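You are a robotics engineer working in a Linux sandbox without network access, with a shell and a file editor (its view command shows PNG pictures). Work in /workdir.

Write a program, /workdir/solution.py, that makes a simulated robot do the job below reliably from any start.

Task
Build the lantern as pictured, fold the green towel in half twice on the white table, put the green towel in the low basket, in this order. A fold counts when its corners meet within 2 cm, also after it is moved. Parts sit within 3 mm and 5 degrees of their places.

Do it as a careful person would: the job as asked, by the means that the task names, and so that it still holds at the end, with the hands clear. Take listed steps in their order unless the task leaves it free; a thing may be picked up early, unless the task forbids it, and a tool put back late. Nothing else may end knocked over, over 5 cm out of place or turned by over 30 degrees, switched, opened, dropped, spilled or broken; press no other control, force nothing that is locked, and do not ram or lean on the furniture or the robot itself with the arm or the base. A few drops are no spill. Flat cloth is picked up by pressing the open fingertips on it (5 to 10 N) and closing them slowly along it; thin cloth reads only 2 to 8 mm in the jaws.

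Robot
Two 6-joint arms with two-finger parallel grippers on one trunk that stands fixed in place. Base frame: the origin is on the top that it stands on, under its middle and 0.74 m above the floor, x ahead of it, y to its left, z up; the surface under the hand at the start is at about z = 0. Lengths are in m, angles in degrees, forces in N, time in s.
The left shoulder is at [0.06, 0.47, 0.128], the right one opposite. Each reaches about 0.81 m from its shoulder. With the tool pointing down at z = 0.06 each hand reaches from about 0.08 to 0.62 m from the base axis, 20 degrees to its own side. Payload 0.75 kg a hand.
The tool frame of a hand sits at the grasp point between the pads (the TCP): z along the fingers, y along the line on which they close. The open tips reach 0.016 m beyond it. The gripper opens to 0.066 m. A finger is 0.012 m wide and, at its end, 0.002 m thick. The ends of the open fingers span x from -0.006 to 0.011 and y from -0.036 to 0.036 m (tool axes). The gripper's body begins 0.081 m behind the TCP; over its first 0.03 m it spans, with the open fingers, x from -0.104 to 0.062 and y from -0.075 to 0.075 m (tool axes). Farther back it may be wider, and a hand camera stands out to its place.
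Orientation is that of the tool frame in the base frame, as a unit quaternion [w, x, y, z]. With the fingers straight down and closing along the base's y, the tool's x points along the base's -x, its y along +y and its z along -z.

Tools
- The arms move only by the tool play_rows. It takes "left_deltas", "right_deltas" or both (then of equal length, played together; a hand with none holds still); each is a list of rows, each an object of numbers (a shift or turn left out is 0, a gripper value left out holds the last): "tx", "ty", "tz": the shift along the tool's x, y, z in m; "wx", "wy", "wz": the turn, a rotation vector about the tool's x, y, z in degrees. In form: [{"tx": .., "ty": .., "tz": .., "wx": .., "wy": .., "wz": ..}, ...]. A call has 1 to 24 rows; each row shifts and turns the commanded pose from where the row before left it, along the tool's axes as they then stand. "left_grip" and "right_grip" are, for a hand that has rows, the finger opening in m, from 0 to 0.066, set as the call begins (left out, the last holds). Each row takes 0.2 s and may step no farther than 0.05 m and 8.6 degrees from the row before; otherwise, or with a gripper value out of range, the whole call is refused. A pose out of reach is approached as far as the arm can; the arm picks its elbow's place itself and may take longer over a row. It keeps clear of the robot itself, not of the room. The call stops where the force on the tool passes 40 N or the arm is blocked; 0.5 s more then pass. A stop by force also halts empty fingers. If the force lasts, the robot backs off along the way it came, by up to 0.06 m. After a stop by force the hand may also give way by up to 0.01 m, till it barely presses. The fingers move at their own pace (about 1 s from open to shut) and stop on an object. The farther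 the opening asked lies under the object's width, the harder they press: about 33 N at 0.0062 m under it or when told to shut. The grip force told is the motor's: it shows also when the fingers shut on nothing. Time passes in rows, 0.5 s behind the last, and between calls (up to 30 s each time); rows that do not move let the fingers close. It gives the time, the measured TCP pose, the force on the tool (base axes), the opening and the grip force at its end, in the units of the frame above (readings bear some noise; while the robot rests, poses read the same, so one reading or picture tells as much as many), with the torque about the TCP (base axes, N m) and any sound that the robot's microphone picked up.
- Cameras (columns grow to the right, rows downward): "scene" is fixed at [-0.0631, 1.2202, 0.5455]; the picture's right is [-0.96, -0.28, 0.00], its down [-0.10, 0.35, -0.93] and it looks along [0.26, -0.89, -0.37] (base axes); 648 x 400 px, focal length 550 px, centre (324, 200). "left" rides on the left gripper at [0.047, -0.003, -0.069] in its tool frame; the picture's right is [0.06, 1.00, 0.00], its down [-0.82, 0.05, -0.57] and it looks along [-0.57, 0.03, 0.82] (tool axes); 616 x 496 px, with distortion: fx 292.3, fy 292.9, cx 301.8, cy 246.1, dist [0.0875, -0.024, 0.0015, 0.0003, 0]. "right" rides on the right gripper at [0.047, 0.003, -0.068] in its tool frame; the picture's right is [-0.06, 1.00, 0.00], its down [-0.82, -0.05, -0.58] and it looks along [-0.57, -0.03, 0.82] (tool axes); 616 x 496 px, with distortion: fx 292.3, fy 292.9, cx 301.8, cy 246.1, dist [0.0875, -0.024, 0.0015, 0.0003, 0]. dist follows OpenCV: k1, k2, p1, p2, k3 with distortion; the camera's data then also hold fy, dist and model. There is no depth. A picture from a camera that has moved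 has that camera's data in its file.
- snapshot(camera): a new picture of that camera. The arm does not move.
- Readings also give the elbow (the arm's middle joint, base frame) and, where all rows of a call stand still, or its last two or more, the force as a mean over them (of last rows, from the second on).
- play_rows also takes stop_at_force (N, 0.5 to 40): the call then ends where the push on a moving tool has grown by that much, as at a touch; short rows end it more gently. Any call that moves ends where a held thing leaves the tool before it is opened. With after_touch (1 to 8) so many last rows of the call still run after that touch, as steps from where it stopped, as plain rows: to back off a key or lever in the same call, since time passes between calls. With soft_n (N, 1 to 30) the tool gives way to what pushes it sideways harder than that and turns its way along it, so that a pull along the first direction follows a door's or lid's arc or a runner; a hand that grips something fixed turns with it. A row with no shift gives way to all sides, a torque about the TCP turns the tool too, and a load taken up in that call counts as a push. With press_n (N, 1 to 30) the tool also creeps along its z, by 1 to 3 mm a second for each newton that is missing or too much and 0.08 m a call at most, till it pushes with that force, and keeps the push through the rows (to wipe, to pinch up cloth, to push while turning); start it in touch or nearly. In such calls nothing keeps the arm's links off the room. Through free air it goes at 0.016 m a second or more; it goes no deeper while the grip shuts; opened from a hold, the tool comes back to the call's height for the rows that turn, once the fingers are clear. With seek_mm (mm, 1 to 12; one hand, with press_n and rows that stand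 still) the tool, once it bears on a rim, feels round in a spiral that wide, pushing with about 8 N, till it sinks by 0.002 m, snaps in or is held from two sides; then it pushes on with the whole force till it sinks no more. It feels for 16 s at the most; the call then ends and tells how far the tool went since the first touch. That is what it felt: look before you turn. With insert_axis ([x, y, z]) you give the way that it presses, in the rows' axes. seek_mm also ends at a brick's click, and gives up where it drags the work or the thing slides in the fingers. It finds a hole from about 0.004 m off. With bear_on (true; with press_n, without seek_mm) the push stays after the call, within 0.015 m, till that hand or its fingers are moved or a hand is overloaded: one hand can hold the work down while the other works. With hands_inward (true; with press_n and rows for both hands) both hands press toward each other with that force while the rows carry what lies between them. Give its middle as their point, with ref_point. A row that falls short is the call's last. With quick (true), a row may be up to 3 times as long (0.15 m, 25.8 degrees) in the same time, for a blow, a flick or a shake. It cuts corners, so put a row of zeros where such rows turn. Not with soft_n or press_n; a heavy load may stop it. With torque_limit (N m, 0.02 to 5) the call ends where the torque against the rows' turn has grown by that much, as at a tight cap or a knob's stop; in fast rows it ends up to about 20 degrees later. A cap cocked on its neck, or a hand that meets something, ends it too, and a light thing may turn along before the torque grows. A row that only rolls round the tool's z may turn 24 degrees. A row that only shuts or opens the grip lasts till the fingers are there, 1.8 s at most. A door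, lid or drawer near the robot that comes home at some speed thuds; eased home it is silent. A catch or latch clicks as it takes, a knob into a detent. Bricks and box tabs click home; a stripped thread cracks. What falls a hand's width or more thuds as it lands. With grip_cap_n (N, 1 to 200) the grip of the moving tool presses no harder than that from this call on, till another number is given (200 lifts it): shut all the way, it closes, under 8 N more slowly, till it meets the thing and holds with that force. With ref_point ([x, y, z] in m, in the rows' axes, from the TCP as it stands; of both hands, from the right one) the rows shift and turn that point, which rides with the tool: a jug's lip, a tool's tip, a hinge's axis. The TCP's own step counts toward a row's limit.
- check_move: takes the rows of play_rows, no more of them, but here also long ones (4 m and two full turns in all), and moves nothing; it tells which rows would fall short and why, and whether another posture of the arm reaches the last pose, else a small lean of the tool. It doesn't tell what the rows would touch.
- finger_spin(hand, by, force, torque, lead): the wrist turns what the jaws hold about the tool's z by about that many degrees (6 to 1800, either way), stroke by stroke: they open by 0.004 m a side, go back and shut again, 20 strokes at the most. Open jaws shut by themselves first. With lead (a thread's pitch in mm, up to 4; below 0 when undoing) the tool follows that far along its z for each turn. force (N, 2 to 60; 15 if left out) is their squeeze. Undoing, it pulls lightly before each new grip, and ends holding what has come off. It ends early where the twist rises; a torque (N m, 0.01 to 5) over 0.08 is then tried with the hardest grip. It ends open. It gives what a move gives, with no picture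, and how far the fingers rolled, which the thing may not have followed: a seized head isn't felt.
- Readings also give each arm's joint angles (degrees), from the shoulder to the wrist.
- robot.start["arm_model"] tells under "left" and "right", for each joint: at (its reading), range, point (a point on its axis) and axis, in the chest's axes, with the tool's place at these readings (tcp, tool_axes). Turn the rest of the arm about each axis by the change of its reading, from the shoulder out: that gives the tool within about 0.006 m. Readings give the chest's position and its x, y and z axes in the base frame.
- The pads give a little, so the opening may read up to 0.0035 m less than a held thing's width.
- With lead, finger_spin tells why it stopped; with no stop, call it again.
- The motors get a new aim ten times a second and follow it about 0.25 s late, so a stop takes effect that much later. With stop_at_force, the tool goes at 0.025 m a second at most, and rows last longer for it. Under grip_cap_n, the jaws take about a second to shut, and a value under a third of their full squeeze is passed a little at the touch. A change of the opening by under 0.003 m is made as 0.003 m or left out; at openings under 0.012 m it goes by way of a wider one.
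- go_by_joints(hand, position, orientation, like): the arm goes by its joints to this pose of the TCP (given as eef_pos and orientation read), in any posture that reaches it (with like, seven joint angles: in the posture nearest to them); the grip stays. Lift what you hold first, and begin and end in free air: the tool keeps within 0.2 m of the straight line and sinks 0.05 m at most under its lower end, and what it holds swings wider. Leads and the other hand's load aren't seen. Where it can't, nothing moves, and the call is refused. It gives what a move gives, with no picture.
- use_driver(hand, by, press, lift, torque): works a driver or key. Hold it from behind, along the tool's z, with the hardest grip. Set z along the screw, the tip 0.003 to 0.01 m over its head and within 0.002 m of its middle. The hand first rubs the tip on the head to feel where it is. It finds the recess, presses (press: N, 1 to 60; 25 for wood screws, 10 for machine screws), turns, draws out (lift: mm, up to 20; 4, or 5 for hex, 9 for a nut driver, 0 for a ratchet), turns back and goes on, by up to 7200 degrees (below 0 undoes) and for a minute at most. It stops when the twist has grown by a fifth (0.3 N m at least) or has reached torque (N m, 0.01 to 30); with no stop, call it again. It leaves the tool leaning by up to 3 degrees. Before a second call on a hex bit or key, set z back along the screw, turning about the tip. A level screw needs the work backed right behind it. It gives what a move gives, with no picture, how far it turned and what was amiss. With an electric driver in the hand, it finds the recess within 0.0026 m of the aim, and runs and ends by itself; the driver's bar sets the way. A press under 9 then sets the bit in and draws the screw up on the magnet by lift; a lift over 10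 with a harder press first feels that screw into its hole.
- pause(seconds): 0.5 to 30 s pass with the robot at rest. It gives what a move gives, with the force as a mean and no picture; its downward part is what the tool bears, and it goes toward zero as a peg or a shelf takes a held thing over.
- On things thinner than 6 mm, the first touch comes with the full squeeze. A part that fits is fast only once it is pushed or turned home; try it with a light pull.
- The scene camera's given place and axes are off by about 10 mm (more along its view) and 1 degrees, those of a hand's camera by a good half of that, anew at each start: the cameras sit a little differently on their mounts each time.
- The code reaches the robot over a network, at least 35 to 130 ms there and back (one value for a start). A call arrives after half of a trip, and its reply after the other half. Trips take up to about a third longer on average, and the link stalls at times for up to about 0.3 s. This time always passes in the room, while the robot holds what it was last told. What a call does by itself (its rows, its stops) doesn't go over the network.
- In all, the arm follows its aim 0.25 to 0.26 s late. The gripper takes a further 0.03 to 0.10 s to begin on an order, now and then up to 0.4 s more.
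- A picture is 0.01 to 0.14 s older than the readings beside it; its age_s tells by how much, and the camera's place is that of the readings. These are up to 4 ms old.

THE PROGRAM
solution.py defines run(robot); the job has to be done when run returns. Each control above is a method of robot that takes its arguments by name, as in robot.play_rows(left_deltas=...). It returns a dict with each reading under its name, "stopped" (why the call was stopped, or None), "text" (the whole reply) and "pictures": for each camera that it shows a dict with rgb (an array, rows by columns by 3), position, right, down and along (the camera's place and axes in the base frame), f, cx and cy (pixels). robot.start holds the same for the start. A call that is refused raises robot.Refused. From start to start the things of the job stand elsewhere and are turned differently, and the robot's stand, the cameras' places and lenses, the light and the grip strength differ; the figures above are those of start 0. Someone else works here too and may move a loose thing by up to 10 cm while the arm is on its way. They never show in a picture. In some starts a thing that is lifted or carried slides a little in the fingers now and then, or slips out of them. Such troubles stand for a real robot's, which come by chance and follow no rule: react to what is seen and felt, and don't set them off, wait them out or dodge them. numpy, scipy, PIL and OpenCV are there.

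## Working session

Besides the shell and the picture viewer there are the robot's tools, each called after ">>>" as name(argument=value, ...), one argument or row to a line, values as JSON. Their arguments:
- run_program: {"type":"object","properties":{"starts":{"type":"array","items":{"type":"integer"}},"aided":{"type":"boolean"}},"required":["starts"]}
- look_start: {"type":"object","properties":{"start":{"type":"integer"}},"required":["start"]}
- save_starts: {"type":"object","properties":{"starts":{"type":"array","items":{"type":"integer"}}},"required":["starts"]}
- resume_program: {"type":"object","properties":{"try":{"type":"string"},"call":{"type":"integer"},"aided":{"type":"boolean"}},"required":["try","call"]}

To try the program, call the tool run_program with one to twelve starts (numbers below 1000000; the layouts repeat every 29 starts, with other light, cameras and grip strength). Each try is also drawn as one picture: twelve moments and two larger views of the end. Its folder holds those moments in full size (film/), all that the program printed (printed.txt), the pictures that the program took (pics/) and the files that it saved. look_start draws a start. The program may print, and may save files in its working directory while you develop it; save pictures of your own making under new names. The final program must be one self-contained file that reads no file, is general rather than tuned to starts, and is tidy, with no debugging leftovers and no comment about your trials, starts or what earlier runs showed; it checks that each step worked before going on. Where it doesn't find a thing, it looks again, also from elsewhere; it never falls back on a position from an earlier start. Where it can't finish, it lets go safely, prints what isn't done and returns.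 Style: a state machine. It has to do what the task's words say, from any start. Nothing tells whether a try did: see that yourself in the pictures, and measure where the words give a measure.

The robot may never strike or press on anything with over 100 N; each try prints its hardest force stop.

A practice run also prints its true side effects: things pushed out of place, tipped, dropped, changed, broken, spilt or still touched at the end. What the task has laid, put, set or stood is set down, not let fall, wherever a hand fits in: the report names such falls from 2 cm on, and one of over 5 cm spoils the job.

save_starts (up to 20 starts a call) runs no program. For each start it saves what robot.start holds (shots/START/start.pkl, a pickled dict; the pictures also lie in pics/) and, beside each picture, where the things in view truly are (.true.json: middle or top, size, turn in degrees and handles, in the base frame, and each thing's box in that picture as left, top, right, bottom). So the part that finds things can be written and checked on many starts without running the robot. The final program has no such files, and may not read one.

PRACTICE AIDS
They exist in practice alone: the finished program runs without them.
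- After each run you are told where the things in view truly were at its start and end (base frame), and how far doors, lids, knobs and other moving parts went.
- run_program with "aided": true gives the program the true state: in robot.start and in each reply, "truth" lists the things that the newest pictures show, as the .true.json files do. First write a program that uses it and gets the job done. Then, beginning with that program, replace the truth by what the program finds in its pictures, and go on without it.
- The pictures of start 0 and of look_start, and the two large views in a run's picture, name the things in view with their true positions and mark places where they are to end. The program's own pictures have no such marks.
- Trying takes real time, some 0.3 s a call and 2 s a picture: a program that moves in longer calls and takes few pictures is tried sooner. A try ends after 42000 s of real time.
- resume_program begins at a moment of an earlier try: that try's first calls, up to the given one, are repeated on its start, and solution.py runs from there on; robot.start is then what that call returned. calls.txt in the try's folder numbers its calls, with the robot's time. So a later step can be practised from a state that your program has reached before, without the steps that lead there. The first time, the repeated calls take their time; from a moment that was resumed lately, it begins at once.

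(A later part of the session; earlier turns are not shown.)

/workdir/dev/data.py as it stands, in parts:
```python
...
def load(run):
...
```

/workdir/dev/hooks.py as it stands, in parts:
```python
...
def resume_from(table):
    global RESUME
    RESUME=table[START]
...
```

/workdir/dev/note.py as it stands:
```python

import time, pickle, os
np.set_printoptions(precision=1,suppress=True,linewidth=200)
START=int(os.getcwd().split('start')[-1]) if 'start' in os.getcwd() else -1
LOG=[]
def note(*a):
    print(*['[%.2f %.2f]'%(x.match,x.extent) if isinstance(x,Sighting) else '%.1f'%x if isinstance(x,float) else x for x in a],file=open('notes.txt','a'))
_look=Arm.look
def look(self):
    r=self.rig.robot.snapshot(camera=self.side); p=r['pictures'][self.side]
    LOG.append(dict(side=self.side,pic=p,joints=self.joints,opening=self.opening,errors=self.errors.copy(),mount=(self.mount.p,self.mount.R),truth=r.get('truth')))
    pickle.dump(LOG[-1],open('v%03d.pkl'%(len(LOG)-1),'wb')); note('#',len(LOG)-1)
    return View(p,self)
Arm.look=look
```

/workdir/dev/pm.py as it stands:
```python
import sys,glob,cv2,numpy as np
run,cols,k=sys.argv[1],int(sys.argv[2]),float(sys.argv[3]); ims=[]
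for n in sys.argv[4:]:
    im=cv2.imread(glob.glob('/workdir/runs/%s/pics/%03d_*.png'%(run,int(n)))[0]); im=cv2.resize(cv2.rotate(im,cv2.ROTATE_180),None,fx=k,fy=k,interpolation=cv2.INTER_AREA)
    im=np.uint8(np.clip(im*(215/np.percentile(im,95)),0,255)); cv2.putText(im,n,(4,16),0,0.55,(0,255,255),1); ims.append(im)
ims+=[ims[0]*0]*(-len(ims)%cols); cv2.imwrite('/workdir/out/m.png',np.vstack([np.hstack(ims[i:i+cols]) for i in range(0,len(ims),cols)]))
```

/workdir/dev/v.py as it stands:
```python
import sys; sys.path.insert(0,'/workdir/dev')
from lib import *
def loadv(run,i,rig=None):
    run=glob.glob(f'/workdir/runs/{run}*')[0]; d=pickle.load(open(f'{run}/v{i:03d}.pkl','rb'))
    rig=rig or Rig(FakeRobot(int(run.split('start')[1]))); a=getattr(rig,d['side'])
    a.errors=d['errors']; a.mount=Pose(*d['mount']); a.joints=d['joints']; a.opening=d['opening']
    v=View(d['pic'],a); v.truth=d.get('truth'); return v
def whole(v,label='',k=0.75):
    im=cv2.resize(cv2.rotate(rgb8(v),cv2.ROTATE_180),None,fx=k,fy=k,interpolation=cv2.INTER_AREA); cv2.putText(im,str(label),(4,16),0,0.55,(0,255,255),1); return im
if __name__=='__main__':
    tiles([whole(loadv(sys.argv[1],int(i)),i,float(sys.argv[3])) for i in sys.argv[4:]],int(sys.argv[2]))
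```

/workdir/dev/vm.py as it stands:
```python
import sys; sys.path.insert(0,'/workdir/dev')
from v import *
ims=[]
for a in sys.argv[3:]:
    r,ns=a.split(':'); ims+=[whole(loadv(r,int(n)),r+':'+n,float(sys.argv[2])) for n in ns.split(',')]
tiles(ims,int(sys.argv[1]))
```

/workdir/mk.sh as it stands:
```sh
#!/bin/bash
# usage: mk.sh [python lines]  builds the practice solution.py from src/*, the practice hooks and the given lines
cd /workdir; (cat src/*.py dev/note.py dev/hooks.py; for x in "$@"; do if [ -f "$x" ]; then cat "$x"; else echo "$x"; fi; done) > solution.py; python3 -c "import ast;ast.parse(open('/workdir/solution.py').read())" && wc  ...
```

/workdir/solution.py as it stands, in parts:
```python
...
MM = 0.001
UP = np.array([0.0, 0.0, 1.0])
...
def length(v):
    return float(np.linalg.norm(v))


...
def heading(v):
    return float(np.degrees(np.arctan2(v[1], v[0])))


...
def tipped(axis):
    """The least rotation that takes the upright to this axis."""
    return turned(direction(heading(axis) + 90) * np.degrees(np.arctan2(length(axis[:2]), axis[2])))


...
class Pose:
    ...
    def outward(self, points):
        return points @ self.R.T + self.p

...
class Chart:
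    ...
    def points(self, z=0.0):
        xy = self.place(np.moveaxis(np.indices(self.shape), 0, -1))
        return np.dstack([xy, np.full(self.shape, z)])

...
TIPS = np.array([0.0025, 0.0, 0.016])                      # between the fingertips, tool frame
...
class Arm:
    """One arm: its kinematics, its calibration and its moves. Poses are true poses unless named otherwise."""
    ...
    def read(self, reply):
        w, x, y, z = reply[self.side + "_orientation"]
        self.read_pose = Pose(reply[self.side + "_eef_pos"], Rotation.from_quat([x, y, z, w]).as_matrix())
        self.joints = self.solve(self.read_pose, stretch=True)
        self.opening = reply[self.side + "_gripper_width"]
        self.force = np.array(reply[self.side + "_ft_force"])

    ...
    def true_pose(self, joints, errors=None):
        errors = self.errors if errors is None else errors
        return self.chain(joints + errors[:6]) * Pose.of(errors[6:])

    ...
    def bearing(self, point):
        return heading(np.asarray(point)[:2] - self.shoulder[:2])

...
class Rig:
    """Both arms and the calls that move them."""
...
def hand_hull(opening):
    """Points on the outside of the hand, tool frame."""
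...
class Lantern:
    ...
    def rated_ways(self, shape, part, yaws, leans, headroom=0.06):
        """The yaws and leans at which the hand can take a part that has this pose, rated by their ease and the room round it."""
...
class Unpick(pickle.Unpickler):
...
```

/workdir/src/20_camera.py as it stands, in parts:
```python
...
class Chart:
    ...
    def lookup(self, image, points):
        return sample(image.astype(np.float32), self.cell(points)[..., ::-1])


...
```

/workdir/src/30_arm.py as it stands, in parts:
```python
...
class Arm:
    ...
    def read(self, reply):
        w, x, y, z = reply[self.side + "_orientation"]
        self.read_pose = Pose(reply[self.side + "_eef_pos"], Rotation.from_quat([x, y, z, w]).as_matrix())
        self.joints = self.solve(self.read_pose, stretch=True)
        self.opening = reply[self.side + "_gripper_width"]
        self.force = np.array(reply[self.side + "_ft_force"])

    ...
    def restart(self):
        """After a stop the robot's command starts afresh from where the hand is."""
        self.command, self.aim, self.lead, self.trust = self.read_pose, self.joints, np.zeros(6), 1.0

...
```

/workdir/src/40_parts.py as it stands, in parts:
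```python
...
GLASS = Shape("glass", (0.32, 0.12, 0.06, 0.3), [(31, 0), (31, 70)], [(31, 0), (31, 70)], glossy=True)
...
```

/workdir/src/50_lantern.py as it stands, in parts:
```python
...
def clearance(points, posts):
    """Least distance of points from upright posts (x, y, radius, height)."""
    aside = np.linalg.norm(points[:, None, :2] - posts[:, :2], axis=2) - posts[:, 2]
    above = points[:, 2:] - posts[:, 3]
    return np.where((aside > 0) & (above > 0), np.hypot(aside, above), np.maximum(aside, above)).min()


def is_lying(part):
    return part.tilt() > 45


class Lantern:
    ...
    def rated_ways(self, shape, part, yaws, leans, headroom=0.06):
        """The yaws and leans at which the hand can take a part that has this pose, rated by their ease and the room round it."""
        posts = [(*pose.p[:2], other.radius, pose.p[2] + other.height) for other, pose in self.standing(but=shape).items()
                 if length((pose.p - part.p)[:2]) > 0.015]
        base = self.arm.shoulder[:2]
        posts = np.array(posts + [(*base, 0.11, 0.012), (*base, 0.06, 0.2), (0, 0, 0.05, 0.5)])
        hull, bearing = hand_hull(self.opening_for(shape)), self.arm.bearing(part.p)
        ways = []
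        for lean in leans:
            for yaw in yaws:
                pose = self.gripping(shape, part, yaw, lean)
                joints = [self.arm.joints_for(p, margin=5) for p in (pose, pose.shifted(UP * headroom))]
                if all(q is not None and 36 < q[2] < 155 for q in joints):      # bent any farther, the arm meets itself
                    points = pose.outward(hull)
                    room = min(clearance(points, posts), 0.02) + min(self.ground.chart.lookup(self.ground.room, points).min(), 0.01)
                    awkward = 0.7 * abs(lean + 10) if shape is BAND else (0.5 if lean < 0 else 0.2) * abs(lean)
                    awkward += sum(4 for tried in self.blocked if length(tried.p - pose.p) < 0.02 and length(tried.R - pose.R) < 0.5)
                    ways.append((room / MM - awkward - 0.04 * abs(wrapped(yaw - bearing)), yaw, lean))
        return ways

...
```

```bash
cd /workdir; cat dev/p_ly.py; cat dev/t_elbow.py | head -30; ls runs/214_start393/pics | grep png | tr '\n' ' '; python3 dev/pm.py 214_start393 4 0.55 $(ls runs/214_start393/pics | grep png | cut -c1-3 | awk '$1>=84 && $1<=131' | tr '\n' ' ')
```

```text
resume_from({205:('102_start205',115),191:('093_start191',173),203:('102_start203',294)})
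def PATCH(job): job.lantern.stood_at=job.lantern.places[job.parts[0]]; job.setbacks=0
UNTIL='find_basket'
import sys,glob
exec(open('/workdir/solution.py').read())
note=lambda *a:None
u=Unpick(open('/workdir/runs/209_start386/ck096.pkl','rb')); u.robot=None; job=u.load(); Ln=job.lantern; arm=Ln.arm
for lim in (174,160):
    JOINT_LIMITS[1][2]=lim
    for sh in (TEALIGHT,GLASS):
        for b in (-115,-90,-50):
            out=[]
            for r in (0.12,0.14,0.16,0.18,0.21):
                p=Pose(at_height(arm.shoulder+direction(b)*r,0))
                try: y,l=Ln.best_way(sh,p,range(-20,36,5)); out.append('%d/%d e%d'%(wrapped(y-b),l,arm.needs(Ln.gripping(sh,p,y,l))[2]))
                except Trouble: out.append('--')
            print(lim,sh.name,b,*out,sep=' | ')
000_left.png 000_right.png 000_scene.png 003_left.png 006_left.png 008_left.png 010_left.png 013_left.png 015_left.png 018_left.png 020_left.png 024_left.png 026_left.png 030_right.png 033_right.png 037_right.png 041_right.png 044_right.png 046_right.png 050_left.png 053_left.png 060_left.png 064_left.png 070_left.png 073_left.png 075_left.png 080_left.png 082_left.png 084_left.png 092_left.png 094_left.png 096_left.png 103_left.png 107_left.png 109_left.png 116_left.png 118_left.png 121_left.png 128_left.png 133_left.png 136_left.png 138_left.png 140_left.png 147_left.png 149_left.png 156_left.png 163_left.png 169_left.png 176_left.png 183_left.png 189_left.png 196_left.png 203_left.png 210_left.png 216_left.png 223_left.png 230_left.png 237_left.png 243_left.png 
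```

View /workdir/out/m.png

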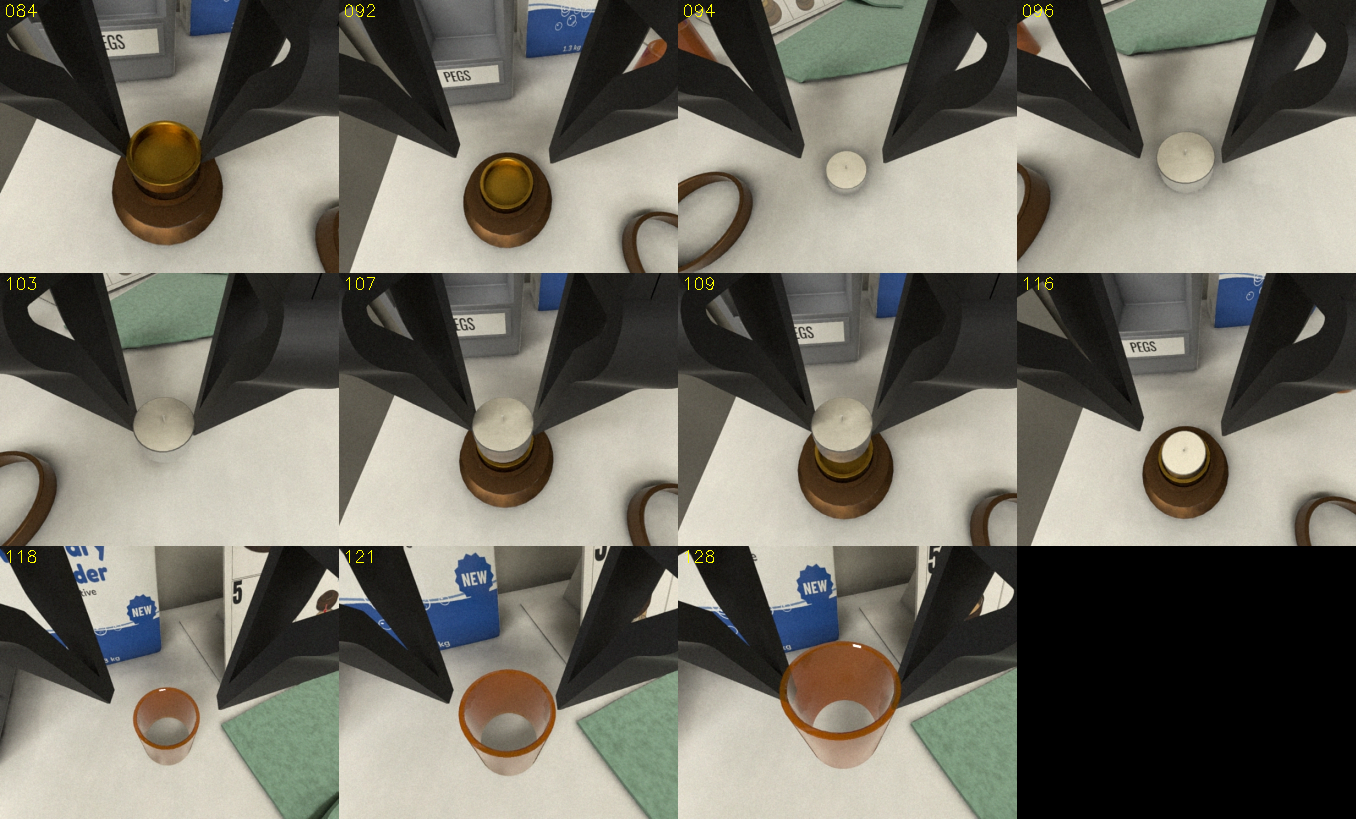

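```bash
cd /workdir; cat > dev/p_393.py <<'E'
resume_from({393:('216_start393',117)})
def PATCH(job):
    job.lantern.stood_at=job.lantern.places[GLASS]; job.setbacks=0
    for a in (job.rig.left,job.rig.right): a.read(job.rig.robot.start); a.restart()
UNTIL='find_basket'
E
./mk.sh BAIL=13 MEND=True dev/p_393.py
```

```text
2392 solution.py
```

>>> resume_program(
  try="214_start393",
  call=119,
)

```text
start 393: the program ran to its end; ended at 375 s after 105 calls; force stops 0; side effects: white table bin tipped; white table bin was pushed out of place; picture: runs/217_start393/film.png
truly, at the start (base frame, m): lantern foot middle [0.123, 0.089, 0.015], turned 93.0 degrees; lantern cup middle [0.277, 0.417, 0.007], turned -162.0 degrees; lantern tealight middle [0.242, 0.202, 0.009], turned -162.0 degrees; lantern glass middle [0.5, 0.201, 0.035], turned -82.0 degrees; lantern band middle [0.317, 0.298, 0.008], turned 112.0 degrees; lantern crown middle [0.159, 0.291, 0.013], turned -77.0 degrees; green towel middle [0.371, -0.112, 0.004], its own corners [[0.237, -0.346, 0.003], [0.378, -0.221, 0.008], [0.489, 0.13, 0.003], [0.402, -0.053, 0.008]], 81% lying open; white table top [0.35, -0.1, 0.0], turned -90.0 degrees; low basket top [0.363, -0.461, 0.004], turned -87.0 degrees; leaflet middle [0.627, -0.117, 0.133], turned -91.0 degrees; low basket middle [0.363, -0.461, 0.034], turned -87.0 degrees; laundry powder box middle [0.7, 0.25, 0.118], turned -90.0 degrees
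truly, at the end (base frame, m): lantern foot middle [0.389, 0.418, 0.015], turned 163.0 degrees; lantern glass middle [0.388, 0.418, 0.059], turned -93.0 degrees; lantern band middle [0.388, 0.417, 0.032], turned 147.0 degrees; lantern crown middle [0.387, 0.418, 0.1], turned -28.0 degrees; green towel middle [0.371, -0.112, 0.004], its own corners [[0.237, -0.346, 0.003], [0.378, -0.221, 0.008], [0.489, 0.13, 0.003], [0.402, -0.053, 0.008]], 81% lying open; white table top [0.35, -0.1, 0.0], turned -90.0 degrees; low basket top [0.363, -0.461, 0.004], turned -87.0 degrees; low basket middle [0.363, -0.461, 0.034], turned -87.0 degrees; parts bin middle [0.668, 0.412, 0.074], turned -82.0 degrees; laundry powder box middle [0.7, 0.25, 0.118], turned -90.0 degrees; parts bin middle [0.395, -0.66, 0.063], turned -90.0 degrees
pick_part: the glass has been moved
pick_part: the left hand cannot reach [0.5 0.1 0.1]
pick_part: stopped in row 5 (left hand): the held thing left the tool
```

```bash
cd /workdir; head -60 runs/217_start393/notes.txt | cut -c1-150; ls runs/217_start393/film
```

```text
== pick_part call 117 real 0
# 0
# 1
lying [474.1 153.6  31. ] 76.1
TROUBLE the glass has been moved
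== put_back call 121 real 5
== pick_part call 124 real 8
TROUBLE the left hand cannot reach [0.5 0.1 0.1]
== put_back call 124 real 8
== pick_part call 127 real 11
# 2
pick glass 76.1 45 [470.9 153.4  29. ] [0.86 0.86]
# 3
pick glass 76.1 45 [471.3 153.3  29. ] [0.85 0.85]
gripped 60.2 [-1.1  2.1 -2.9] [ 1.7 -0.8 -1. ]
# 4
held [42.5 -0.7 53.7] [13.2 55.8] [0.87 0.59] 60.2
== stand_part_up call 139 real 28
# 5
held [46.5 -0.1 49.9] [-1.1  1.2] [0.86 0.52] 60.2
== pick_part call 146 real 42
# 6
pick glass -4.0 0 [499.3 200.5   0.4] [1.00 1.00]
# 7
pick glass -4.0 0 [499.5 200.3   0.1] [1.00 0.99]
gripped 60.2 [0.  1.2 0.1] [ 3.3 -2.6  9.6]
# 8
held [ 2.9 -0.2 65.1] [ 0.4 -0.1] [0.94 0.79] 60.2
== fit_part call 156 real 55
# 9
held [ 2.5  0.1 65.1] [ 0.3 -0.2] [0.90 0.75] 60.2
foot [387.9 417.9  -0.1] [1.00 0.60]
# 10
held [ 2.6 -0.  65.1] [-0.2  0.4] [0.90 0.75] 60.2
foot [387.9 418.1   0.6] [0.98 0.57]
peck [ 0.2  0.9 -4.3] [0.6 0.5 1.3]
down [ 1.3  0.6 -0.9] [-0.3 -1.9 12.4] 60.2
== check_part call 165 real 69
# 11
foot [388.  418.    0.3] [1.00 0.60]
after [ 0.6  0.4 -1.1] 0.3 [0.88 0.71]
== pick_part call 166 real 70
# 12
pick band -45.0 -10 [317.  297.7  -0.7] [0.82 0.82]
# 13
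pick band -45.0 -10 [317.  297.7  -0.7] [0.84 0.84]
gripped 65.0 [ 0.4 -2.  -0.1] [-4.5  3.   2.6]
# 14
held [-16.    0.1  16.4] [-0.4  0.2] [1.00 0.87] 65.0
== fit_part call 177 real 85
# 15
held [-19.8   0.2  17.6] [ 4.9 -0.7] [0.91 0.78] 63.3
foot [388.2 418.4   0.4] [1.00 0.57]
# 16
held [-19.8   0.2  17.6] [0.4 0.1] [0.96 0.83] 63.3
foot [388.3 418.2   0.6] [0.98 0.56]
glass [387.6 418.7  94.6] [0.87 0.49]
peck [-0.2 -0.6 -5.4] [ 0.  -1.2  1.9]
down [ 0.1 -0.4 -2.4] [-1.1  0.6  6.6] 63.3
== check_part call 187 real 103
00_0s.png
01_17s.png
02_51s.png
03_75s.png
04_95s.png
05_114s.png
06_147s.png
07_177s.png
08_214s.png
09_255s.png
10_319s.png
11_375s.png
```

View /workdir/runs/217_start393/film.png

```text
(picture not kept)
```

```bash
cd /workdir; grep -n -A42 "^class Ground" src/*.py | cut -d- -f3- | cut -c1-160; cat > dev/t_393.py <<'E'
exec(open('/workdir/solution.py').read().split('resume_from({393')[0])
note=lambda *a:None
u=Unpick(open('/workdir/runs/217_start393/ck124.pkl','rb')); u.robot=None; job=u.load(); Ln=job.lantern; arm=Ln.arm
Ln.blocked=[]
part=Pose(Ln.places[GLASS],Ln.tilt); shape=GLASS
g=Ln.ground; im=np.uint8(np.clip(128+g.room*1500,0,255)); im=cv2.cvtColor(im,cv2.COLOR_GRAY2BGR); im[g.room<=0,2]=255
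for end in (part, Pose(part.outward(UP * shape.height), tipped(-part.R[:, 2]))):
    for side, lean in np.ndindex(2, 4):
        yaw, lean = heading(end.R[:, 2]) + 180 * side, (40 + 5 * lean) * (1 - 2 * side)
        st=Ln.rated_ways(shape, Pose(Ln.stood_at), arm.bearing(Ln.stood_at) + np.arange(-120, 121, 10), [lean])
        print(end.p/MM,int(yaw),lean,[round(w[0],1) for w in Ln.rated_ways(shape,end,[yaw],[lean])],'remote %.1f'%(length(end.p-Ln.stood_at)/0.008),'stand',[(round(w[0]),int(w[1])) for w in st])
P=g.chart.points(); print(P[0,0],P[-1,-1],P.shape)
a=cv2.imread('/workdir/runs/217_start393/film/09_255s.png'); a=cv2.resize(a[0:200,180:480],None,fx=3,fy=3,interpolation=cv2.INTER_CUBIC)
im=cv2.resize(im,(int(im.shape[1]*600/im.shape[0]),600),interpolation=cv2.INTER_NEAREST)
cv2.imwrite('/workdir/out/m.png',np.hstack([a,im]))
E
python3 dev/t_393.py
```

```text
src/40_parts.py:288:class Ground:
    """A map of the table round the parts: where it is bare, and where other things stand."""

    def __init__(self, views, parts, shoulder):
        self.chart = chart = Chart((-0.1, -0.2), (0.8, 0.85), 0.005)
        points = chart.points()
        seen, bare, green = np.zeros((3, *chart.shape))
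        for view in views:
            covered = np.zeros((view.height, view.width), np.uint8)
            for shape, place in parts.items():
                hull = [place + direction(angle) * (shape.radius + 0.012) + UP * height
                        for angle in range(0, 360, 20) for height in (0, shape.height)]
                if view.camera.inward(place)[2] > 0.1:
                    cv2.fillConvexPoly(covered, cv2.convexHull(np.int32(view.project(np.array(hull)))), 1)
            pixels = view.project(points)
            light = sample(view.light, pixels)
            valid = view.shows(pixels) & (sample(covered, pixels) == 0) & (np.linalg.norm(points - view.camera.p, axis=2) < 0.62)
            seen += valid
            bare += valid & (light.min(2) > 0.3) & (light.min(2) > 0.75 * light.max(2))
            green += valid & is_green(light)
        towel = cv2.morphologyEx(np.uint8(green > 0.5 * seen), cv2.MORPH_OPEN, disc(2))
        self.towel_side = points[towel > 0, 1].max(initial=chart.low[1])
        taken = (bare + green < 0.7 * seen) & (cv2.dilate(towel, disc(3)) == 0)
        base = np.linalg.norm(points[..., :2] - shoulder[:2], axis=2) < 0.14
        taken = cv2.morphologyEx(np.uint8(taken & ~base), cv2.MORPH_OPEN, np.ones((2, 2)))
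        self.room = (cv2.distanceTransform(1 - taken, cv2.DIST_L2, 5) - cv2.distanceTransform(taken, cv2.DIST_L2, 5)) * chart.step
        self.bare_room = cv2.distanceTransform(np.uint8((seen > 0) & (taken == 0) & ~base), cv2.DIST_L2, 5) * chart.step
[474.1 153.6  31. ] 76 40 [np.float32(13.3)] remote 7.9 stand [(10, -131), (9, -121), (12, -111), (4, -101), (19, -91), (20, -81), (20, -71), (21, -61), (21, -51), (22, -41), (22, -21), (21, -11), (21, -1), (20, 8), (20, 18), (20, 28), (19, 38), (19, 48), (18, 58), (16, 68)]
[474.1 153.6  31. ] 76 45 [np.float32(14.0)] remote 7.9 stand [(7, -131), (8, -121), (6, -111), (10, -101), (19, -91), (19, -81), (19, -71), (20, -61), (20, -51), (20, -11), (20, -1), (19, 8), (19, 18), (19, 28), (18, 38), (18, 48), (17, 58), (17, 68)]
[474.1 153.6  31. ] 76 50 [np.float32(12.6)] remote 7.9 stand [(15, -131), (8, -121), (2, -111), (15, -101), (18, -91), (18, -81), (18, -71), (19, -61), (19, -51), (19, -11), (19, -1), (18, 8), (18, 18), (18, 28), (17, 38), (17, 48), (16, 58), (14, 68)]
[474.1 153.6  31. ] 76 55 [np.float32(4.7)] remote 7.9 stand [(13, -131), (7, -121), (2, -111), (15, -101), (17, -91), (17, -81), (17, -71), (18, -61), (18, -1), (17, 8), (17, 18), (17, 28), (16, 38), (16, 48), (15, 58), (10, 68)]
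[474.1 153.6  31. ] 256 -40 [7.3] remote 7.9 stand [(5, -151), (6, -141), (6, -131), (6, -121), (7, -111), (-7, 48), (-3, 58), (-1, 68), (-9, 78), (5, 88)]
[474.1 153.6  31. ] 256 -45 [4.8] remote 7.9 stand [(3, -151), (3, -141), (4, -131), (4, -121), (4, -111), (-2, 48), (-6, 58), (-8, 68), (-5, 78), (3, 88)]
[474.1 153.6  31. ] 256 -50 [np.float32(-0.5)] remote 7.9 stand [(0, -151), (1, -141), (1, -131), (1, -121), (-2, -111), (-8, 48), (-7, 58), (-14, 68), (-8, 78), (0, 88)]
[474.1 153.6  31. ] 256 -55 [np.float32(-9.9)] remote 7.9 stand [(-2, -151), (-2, -141), (-2, -131), (-1, -121), (-6, -111), (-12, 48), (-10, 58), (-16, 68), (-12, 78), (-2, 88)]
[490.9 221.5  31. ] -103 40 [] remote 4.7 stand [(10, -131), (9, -121), (12, -111), (4, -101), (19, -91), (20, -81), (20, -71), (21, -61), (21, -51), (22, -41), (22, -21), (21, -11), (21, -1), (20, 8), (20, 18), (20, 28), (19, 38), (19, 48), (18, 58), (16, 68)]
[490.9 221.5  31. ] -103 45 [] remote 4.7 stand [(7, -131), (8, -121), (6, -111), (10, -101), (19, -91), (19, -81), (19, -71), (20, -61), (20, -51), (20, -11), (20, -1), (19, 8), (19, 18), (19, 28), (18, 38), (18, 48), (17, 58), (17, 68)]
[490.9 221.5  31. ] -103 50 [] remote 4.7 stand [(15, -131), (8, -121), (2, -111), (15, -101), (18, -91), (18, -81), (18, -71), (19, -61), (19, -51), (19, -11), (19, -1), (18, 8), (18, 18), (18, 28), (17, 38), (17, 48), (16, 58), (14, 68)]
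[490.9 221.5  31. ] -103 55 [np.float32(14.0)] remote 4.7 stand [(13, -131), (7, -121), (2, -111), (15, -101), (17, -91), (17, -81), (17, -71), (18, -61), (18, -1), (17, 8), (17, 18), (17, 28), (16, 38), (16, 48), (15, 58), (10, 68)]
[490.9 221.5  31. ] 76 -40 [] remote 4.7 stand [(5, -151), (6, -141), (6, -131), (6, -121), (7, -111), (-7, 48), (-3, 58), (-1, 68), (-9, 78), (5, 88)]
[490.9 221.5  31. ] 76 -45 [] remote 4.7 stand [(3, -151), (3, -141), (4, -131), (4, -121), (4, -111), (-2, 48), (-6, 58), (-8, 68), (-5, 78), (3, 88)]
[490.9 221.5  31. ] 76 -50 [] remote 4.7 stand [(0, -151), (1, -141), (1, -131), (1, -121), (-2, -111), (-8, 48), (-7, 58), (-14, 68), (-8, 78), (0, 88)]
[490.9 221.5  31. ] 76 -55 [np.float32(-4.9)] remote 4.7 stand [(-2, -151), (-2, -141), (-2, -131), (-1, -121), (-6, -111), (-12, 48), (-10, 58), (-16, 68), (-12, 78), (-2, 88)]
[-0.1 -0.2  0. ] [0.8 0.8 0. ] (180, 210, 3)
```

View /workdir/out/m.png

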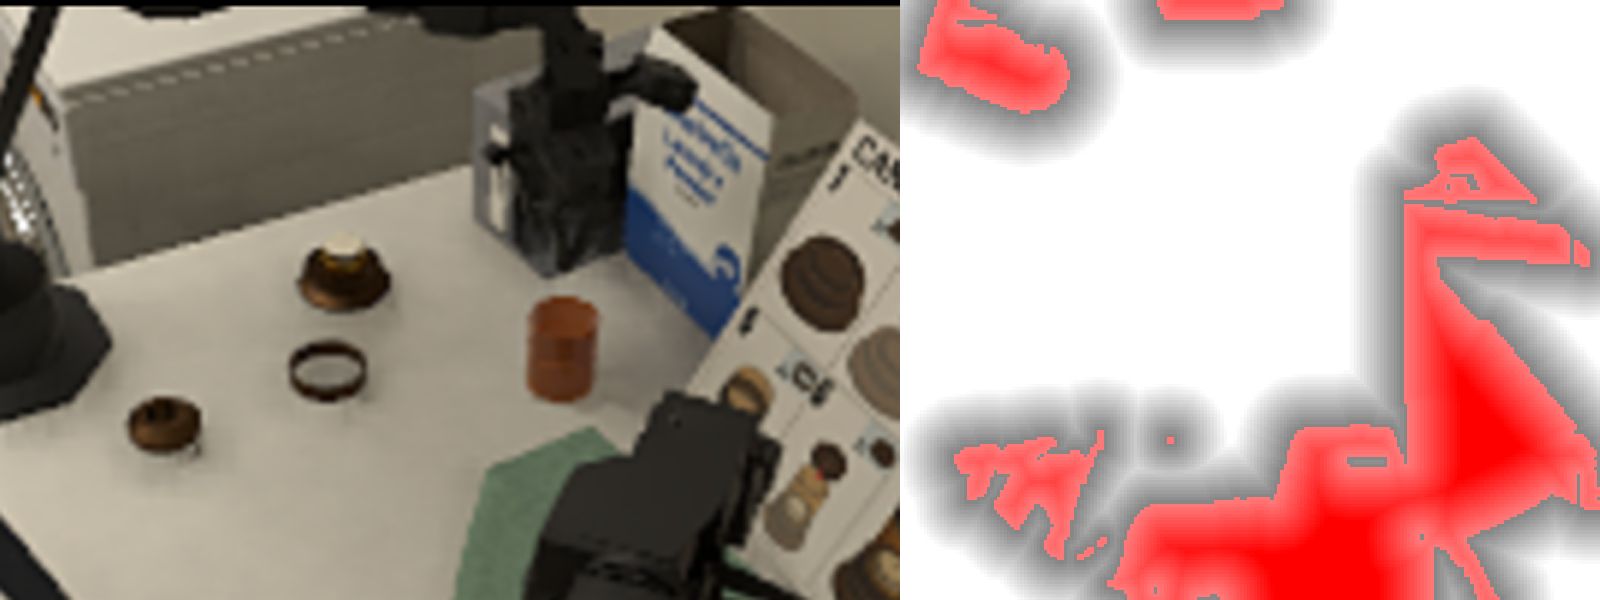

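```bash
cd /workdir; sed -n 138,160p runs/217_start393/calls.txt | tr '\n' ';'; python3 - <<'E'
import pickle,numpy as np
np.set_printoptions(precision=3,suppress=True)
for i in range(2,12):
    d=pickle.load(open('/workdir/runs/217_start393/v%03d.pkl'%i,'rb')); print(i,np.array(d['pic']['position']),np.array(d['pic']['along']),d['joints'].round())
E
python3 dev/vm.py 4 0.55 217_start393:2,4,5,6,7,8,9,10
```

```text
138 230.7 s play_rows;139 232.5 s play_rows;140 234.1 s play_rows;141 234.1 s snapshot;142 237.7 s play_rows;143 241.9 s play_rows;144 242.0 s snapshot;145 244.2 s play_rows;146 245.0 s play_rows;147 246.3 s play_rows;148 249.9 s play_rows;149 254.7 s play_rows;150 255.9 s play_rows;151 256.0 s snapshot;152 259.2 s play_rows;153 259.3 s snapshot;154 261.9 s play_rows;155 262.9 s play_rows;156 264.6 s play_rows;157 266.2 s play_rows;158 266.3 s snapshot;159 269.3 s play_rows;160 269.4 s snapshot;2 [0.5   0.251 0.206] [-0.095 -0.135 -0.986] [-12.  28.  81. -45.  79. -77.]
3 [0.485 0.226 0.153] [-0.08  -0.14  -0.987] [-15.  30.  88. -48.  69. -71.]
4 [0.487 0.23  0.147] [-0.084 -0.132 -0.988] [-15.  31.  87. -48.  69. -71.]
5 [0.435 0.263 0.103] [ 0.671 -0.72  -0.177] [-25.  14. 111. -56.  21.  70.]
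6 [0.442 0.2   0.202] [ 0.58   0.041 -0.814] [-33.  32.  61.   2.  88. -30.]
7 [0.455 0.197 0.157] [ 0.577  0.033 -0.816] [-32.  36.  63.   2.  82. -30.]
8 [0.455 0.197 0.17 ] [ 0.578  0.04  -0.815] [-32.  36.  61.   2.  84. -30.]
9 [0.347 0.422 0.195] [ 0.558 -0.067 -0.827] [-10.  -0. 110.   2.  71.   2.]
10 [0.345 0.424 0.181] [ 0.564 -0.078 -0.822] [-10.   0. 113.   1.  68.   3.]
11 [0.348 0.427 0.21 ] [ 0.561 -0.073 -0.824] [ -9.  -1. 108.   2.  74.   3.]
```

View /workdir/out/m.png

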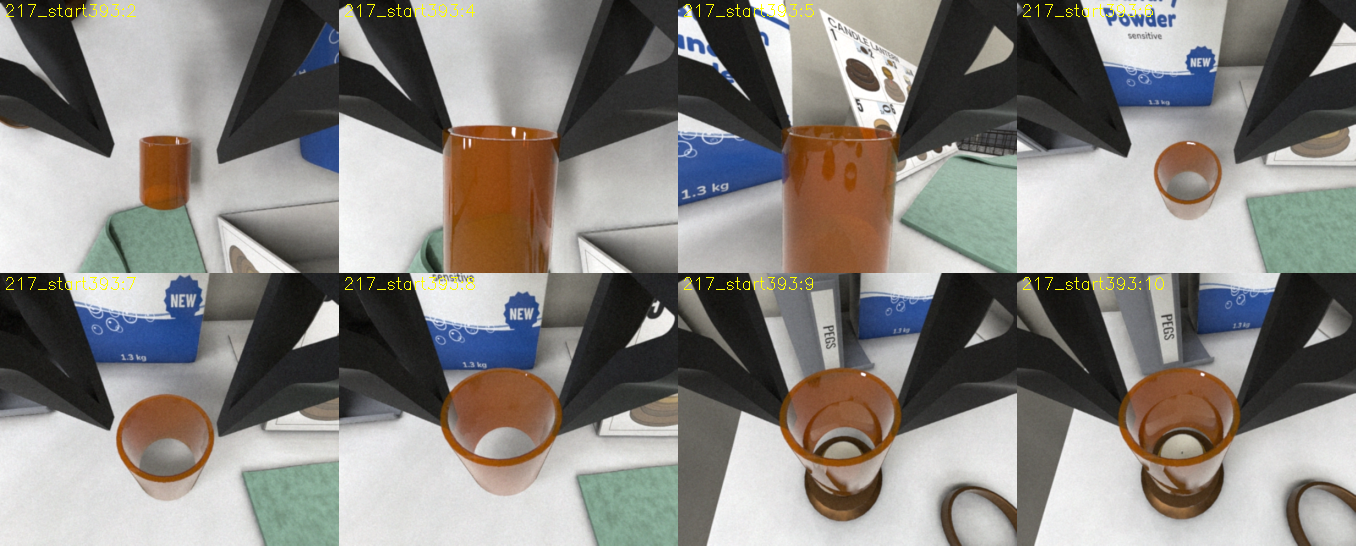

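```bash
cd /workdir; python3 - <<'E'
def sub(f,a,b):
    s=open(f).read(); assert s.count(a)==1,(f,a,s.count(a)); open(f,'w').write(s.replace(a,b))
L='src/50_lantern.py'
sub(L,'''        ways = []
        for lean in leans:
            for yaw in yaws:''','''        ways, berth = [], 0.04 if is_lying(part) else 0.01         # a hand that leans far has its wrist low as well
        for lean in leans:
            for yaw in yaws:''')
sub(L,"points).min(), 0.01)\n                    awkward","points).min(), berth)\n                    awkward")
E
./mk.sh BAIL=13 MEND=True dev/p_393.py; python3 dev/t_393.py | cut -c1-70
```

```text
2392 solution.py
[474.1 153.6  31. ] 76 40 [np.float32(13.3)] remote 7.9 stand [(10, -1
[474.1 153.6  31. ] 76 45 [np.float32(14.0)] remote 7.9 stand [(7, -13
[474.1 153.6  31. ] 76 50 [np.float32(12.6)] remote 7.9 stand [(15, -1
[474.1 153.6  31. ] 76 55 [np.float32(4.7)] remote 7.9 stand [(13, -13
[474.1 153.6  31. ] 256 -40 [np.float32(9.3)] remote 7.9 stand [(5, -1
[474.1 153.6  31. ] 256 -45 [np.float32(6.3)] remote 7.9 stand [(3, -1
[474.1 153.6  31. ] 256 -50 [np.float32(-0.5)] remote 7.9 stand [(0, -
[474.1 153.6  31. ] 256 -55 [np.float32(-9.9)] remote 7.9 stand [(-2, 
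[490.9 221.5  31. ] -103 40 [] remote 4.7 stand [(10, -131), (9, -121)
[490.9 221.5  31. ] -103 45 [] remote 4.7 stand [(7, -131), (8, -121),
[490.9 221.5  31. ] -103 50 [] remote 4.7 stand [(15, -131), (8, -121)
[490.9 221.5  31. ] -103 55 [np.float32(14.0)] remote 4.7 stand [(13, 
[490.9 221.5  31. ] 76 -40 [] remote 4.7 stand [(5, -151), (6, -141), 
[490.9 221.5  31. ] 76 -45 [] remote 4.7 stand [(3, -151), (3, -141), 
[490.9 221.5  31. ] 76 -50 [] remote 4.7 stand [(0, -151), (1, -141), 
[490.9 221.5  31. ] 76 -55 [np.float32(-4.9)] remote 4.7 stand [(-2, -
[-0.1 -0.2  0. ] [0.8 0.8 0. ] (180, 210, 3)
```

>>> resume_program(
  try="214_start393",
  call=119,
)

```text
start 393: the program ran to its end; ended at 365 s after 97 calls; force stops 0; side effects: white table bin tipped; white table bin on the floor; white table bin was pushed out of place; white table bin was dropped, not set down; picture: runs/218_start393/film.png
truly, at the start (base frame, m): lantern foot middle [0.123, 0.089, 0.015], turned 93.0 degrees; lantern cup middle [0.277, 0.417, 0.007], turned -162.0 degrees; lantern tealight middle [0.242, 0.202, 0.009], turned -162.0 degrees; lantern glass middle [0.5, 0.201, 0.035], turned -82.0 degrees; lantern band middle [0.317, 0.298, 0.008], turned 112.0 degrees; lantern crown middle [0.159, 0.291, 0.013], turned -77.0 degrees; green towel middle [0.371, -0.112, 0.004], its own corners [[0.237, -0.346, 0.003], [0.378, -0.221, 0.008], [0.489, 0.13, 0.003], [0.402, -0.053, 0.008]], 81% lying open; white table top [0.35, -0.1, 0.0], turned -90.0 degrees; low basket top [0.363, -0.461, 0.004], turned -87.0 degrees; leaflet middle [0.627, -0.117, 0.133], turned -91.0 degrees; low basket middle [0.363, -0.461, 0.034], turned -87.0 degrees;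 laundry powder box middle [0.7, 0.25, 0.118], turned -90.0 degrees
truly, at the end (base frame, m): lantern foot middle [0.389, 0.418, 0.015], turned 163.0 degrees; lantern cup middle [0.389, 0.418, 0.031], turned -161.0 degrees; lantern tealight middle [0.39, 0.418, 0.037], turned -112.0 degrees; lantern glass middle [0.39, 0.418, 0.059], turned -90.0 degrees; lantern band middle [0.39, 0.418, 0.032], turned 147.0 degrees; lantern crown middle [0.39, 0.419, 0.1], turned -20.0 degrees; green towel middle [0.371, -0.112, 0.004], its own corners [[0.237, -0.346, 0.003], [0.378, -0.221, 0.008], [0.489, 0.13, 0.003], [0.402, -0.053, 0.008]], 81% lying open; white table top [0.35, -0.1, 0.0], turned -90.0 degrees; low basket top [0.363, -0.461, 0.004], turned -87.0 degrees; low basket middle [0.363, -0.461, 0.034], turned -87.0 degrees; laundry powder box middle [0.7, 0.25, 0.118], turned -90.0 degrees; parts bin middle [0.395, -0.66, 0.063], turned -90.0 degrees
pick_part: the glass has been moved
pick_part: the left hand cannot reach [0.5 0.1 0.1]
```

```bash
cd /workdir; grep "^==" runs/218_start393/notes.txt | head -8; cat > dev/t_393b.py <<'E'
exec(open('/workdir/solution.py').read().split('resume_from({393')[0])
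import glob,sys
note=lambda *a:None
def load(n):
    u=Unpick(open('/workdir/runs/218_start393/ck%03d.pkl'%n,'rb')); u.robot=None; return u.load()
def gap(P):
    b=np.abs(P-[0.65,0.46,0.063])-[0.11,0.075,0.063]; return np.where(b.max(1)>0,np.linalg.norm(np.maximum(b,0),axis=1),b.max(1)).min()
def play(self,paths,grips,free=True,**o):
    for a,p in paths.items():
        print('play',' '.join('%d/%d'%(gap(a.true_pose(q).outward(hand_hull(0.06)))/MM,a.true_pose(q).outward(TIPS)[2]/MM) for q in p if q is not None))
        for q in p:
            if q is not None: a.aim=a.joints=q
Rig.play=play
class Stop(Exception): pass
def look(self): raise Stop
Arm.look=look
for n in map(int,sys.argv[1:]):
    job=load(n); print(job.state)
    try: getattr(job,job.state)()
    except (Stop,Trouble) as e: print(repr(e))
E
python3 dev/t_393b.py 124 127 139 146
```

```text
== pick_part call 117 real 0
== put_back call 121 real 4
== pick_part call 124 real 8
== put_back call 124 real 8
== pick_part call 127 real 11
== stand_part_up call 142 real 32
== pick_part call 149 real 47
== fit_part call 161 real 63
put_back
play 
play 
play 269/233 271/238 273/243 275/248 277/253 280/256 282/259 285/261 288/264 291/267 294/270 297/272 300/275 303/278 306/281 310/283
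pick_part
play 302/276 295/269 288/261 280/254 272/247 262/240 245/233 227/225 208/218 190/211 173/204 155/197 138/190 121/183 105/176 89/169 75/162 61/155 47/149 32/142 21/135 19/110
Stop()Traceback (most recent call last):
  File "/workdir/dev/t_393b.py", line 18, in <module>
    job=load(n); print(job.state)
  File "/workdir/dev/t_393b.py", line 5, in load
    u=Unpick(open('/workdir/runs/218_start393/ck%03d.pkl'%n,'rb')); u.robot=None; return u.load()
             ~~~~^^^^^^^^^^^^^^^^^^^^^^^^^^^^^^^^^^^^^^^^^^^^^^^^
FileNotFoundError: [Errno 2] No such file or directory: '/workdir/runs/218_start393/ck139.pkl'
```

```bash
cd /workdir; python3 dev/t_393b.py 142 149; python3 dev/vm.py 4 0.55 218_start393:2,3,4,5,6
```

```text
stand_part_up
play 3/92 11/92 18/91 22/91 28/91 34/91 38/91 41/91 43/91 46/91 51/91 58/91 66/91 75/92
play 83/92 79/92 75/92 73/92 72/92 72/92 73/92 76/91 79/91 82/91 82/91 83/91 83/91 81/91 80/91 80/91 79/73
Stop()
pick_part
play 87/119 95/135 93/135 91/135 91/135 91/135 91/135 93/135 94/135 97/135 100/135 104/135 108/135 113/135 118/135 124/135 127/135 131/135 135/135 139/135 142/135 146/134 139/119
Stop()
```

View /workdir/out/m.png

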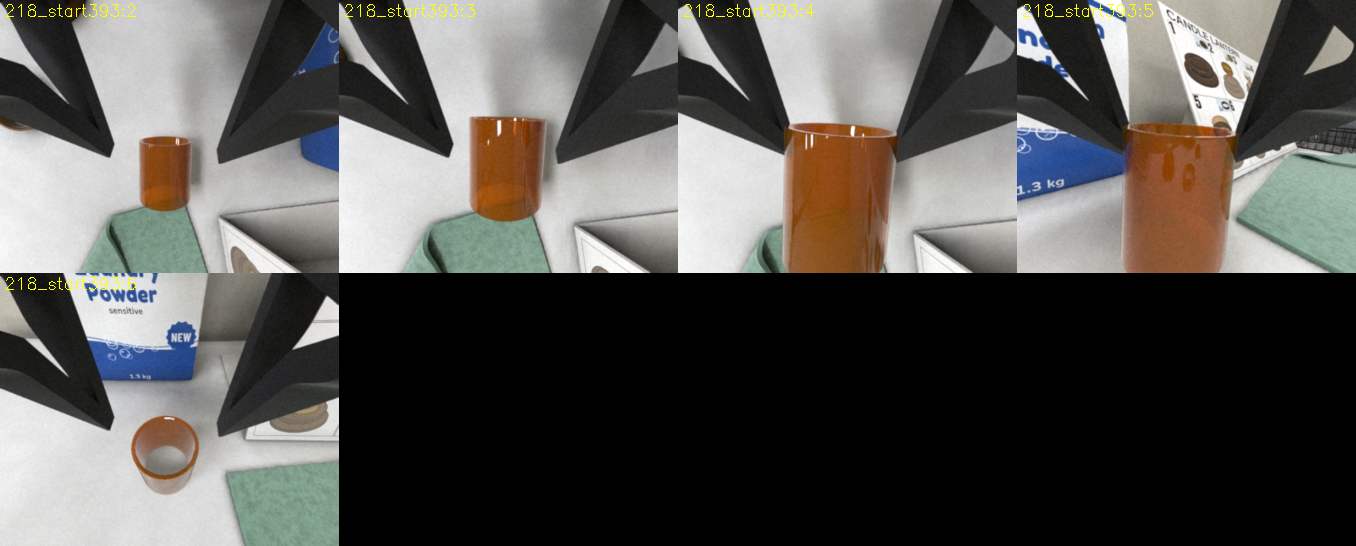

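```bash
cd /workdir; cat > dev/t_hull.py <<'E'
exec(open('/workdir/solution.py').read().split('resume_from({393')[0])
ims=[]
for s in (0,1,2,5,7,9):
    st=pickle.load(open('/workdir/shots/%d/start.pkl'%s,'rb')); c=st['pictures']['scene']
    def pr(P):
        d=P-np.array(c['position']); z=d@c['along']; return np.c_[c['cx']+c['f']*(d@c['right'])/z,c['cy']+c['f']*(d@c['down'])/z]
    side=min(('left','right'),key=lambda k:length(np.subtract(st[k+'_eef_pos'],c['position'])))
    w,x,y,z=st[side+'_orientation']; P=Pose(st[side+'_eef_pos'],Rotation.from_quat([x,y,z,w]).as_matrix())
    q=pr(P.outward(hand_hull(0.066))); m=pr(P.outward(np.array([[0,0,-0.11]])))[0]; k=3.2; o=m-75
    im=cv2.warpAffine(np.array(c['rgb'])[...,::-1].copy(),np.array([[k,0,-k*o[0]],[0,k,-k*o[1]]]),(480,480),flags=cv2.INTER_CUBIC); im=np.uint8(255*(im/255)**0.55)
    for p in (q-o)*k: cv2.circle(im,tuple(np.int32(p)),2,(0,0,255),-1)
    cv2.putText(im,'%d %s'%(s,np.round(c['position'],2)),(4,470),0,0.5,(0,255,255)); ims.append(im)
cv2.imwrite('/workdir/out/m.png',np.vstack([np.hstack(ims[:3]),np.hstack(ims[3:])]))
E
python3 dev/t_hull.py
```

```text
(no output)
```

View /workdir/out/m.png

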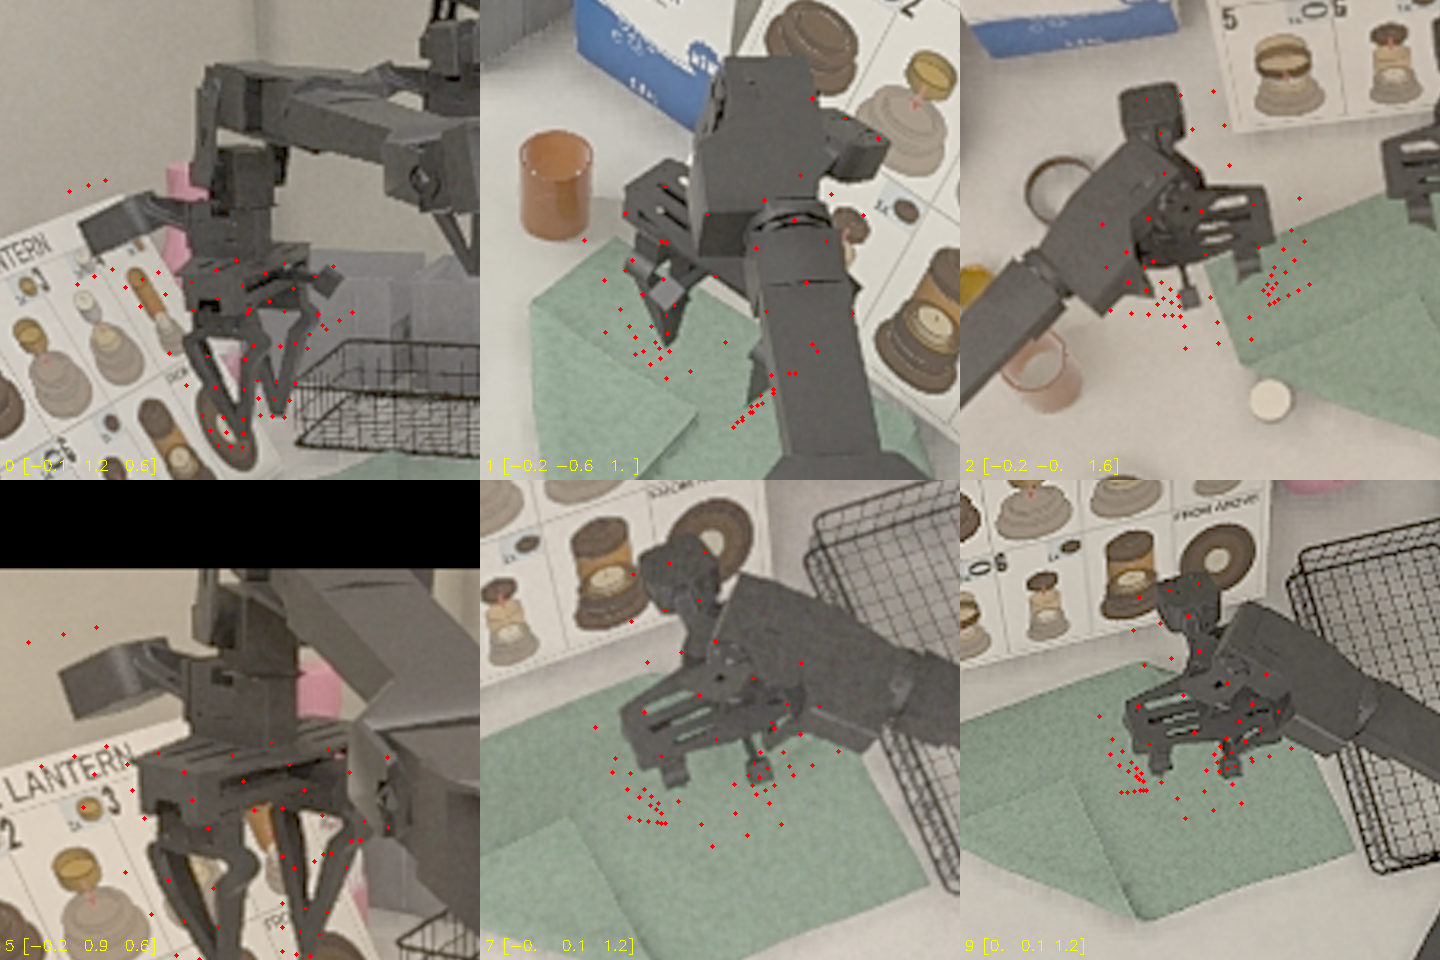

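```bash
cd /workdir; python3 - <<'E'
def sub(f,a,b):
    s=open(f).read(); assert s.count(a)==1,(f,a,s.count(a)); open(f,'w').write(s.replace(a,b))
L='src/50_lantern.py'
sub(L,"        ways, berth = [], 0.04 if is_lying(part) else 0.01         # a hand that leans far has its wrist low as well\n","        ways = []\n")
sub(L,'''                    room = min(clearance(points, posts), 0.02) + min(self.ground.chart.lookup(self.ground.room, points).min(), berth)
''','''                    aside = self.ground.chart.lookup(self.ground.room, points)
                    room = min(clearance(points, posts), 0.02) + min(aside.min(), 0.01)
                    if is_lying(part):     # the hand leans far, and what is low of it needs a wide berth
                        room += min((aside + 0.2 * points[:, 2]).min(), 0.05)
''')
E
./mk.sh BAIL=13 MEND=True dev/p_393.py; python3 dev/t_393.py | cut -c1-70
```

```text
2395 solution.py
[474.1 153.6  31. ] 76 40 [np.float64(27.7)] remote 7.9 stand [(10, -1
[474.1 153.6  31. ] 76 45 [np.float64(33.4)] remote 7.9 stand [(7, -13
[474.1 153.6  31. ] 76 50 [np.float64(38.0)] remote 7.9 stand [(15, -1
[474.1 153.6  31. ] 76 55 [np.float64(23.4)] remote 7.9 stand [(13, -1
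[474.1 153.6  31. ] 256 -40 [np.float64(32.8)] remote 7.9 stand [(5, -
[474.1 153.6  31. ] 256 -45 [np.float64(30.1)] remote 7.9 stand [(3, -
[474.1 153.6  31. ] 256 -50 [np.float64(24.9)] remote 7.9 stand [(0, -
[474.1 153.6  31. ] 256 -55 [np.float64(8.8)] remote 7.9 stand [(-2, -
[490.9 221.5  31. ] -103 40 [] remote 4.7 stand [(10, -131), (9, -121)
[490.9 221.5  31. ] -103 45 [] remote 4.7 stand [(7, -131), (8, -121),
[490.9 221.5  31. ] -103 50 [] remote 4.7 stand [(15, -131), (8, -121)
[490.9 221.5  31. ] -103 55 [np.float64(42.4)] remote 4.7 stand [(13, 
[490.9 221.5  31. ] 76 -40 [] remote 4.7 stand [(5, -151), (6, -141), 
[490.9 221.5  31. ] 76 -45 [] remote 4.7 stand [(3, -151), (3, -141), 
[490.9 221.5  31. ] 76 -50 [] remote 4.7 stand [(0, -151), (1, -141), 
[490.9 221.5  31. ] 76 -55 [np.float64(23.0)] remote 4.7 stand [(-2, -
[-0.1 -0.2  0. ] [0.8 0.8 0. ] (180, 210, 3)
```

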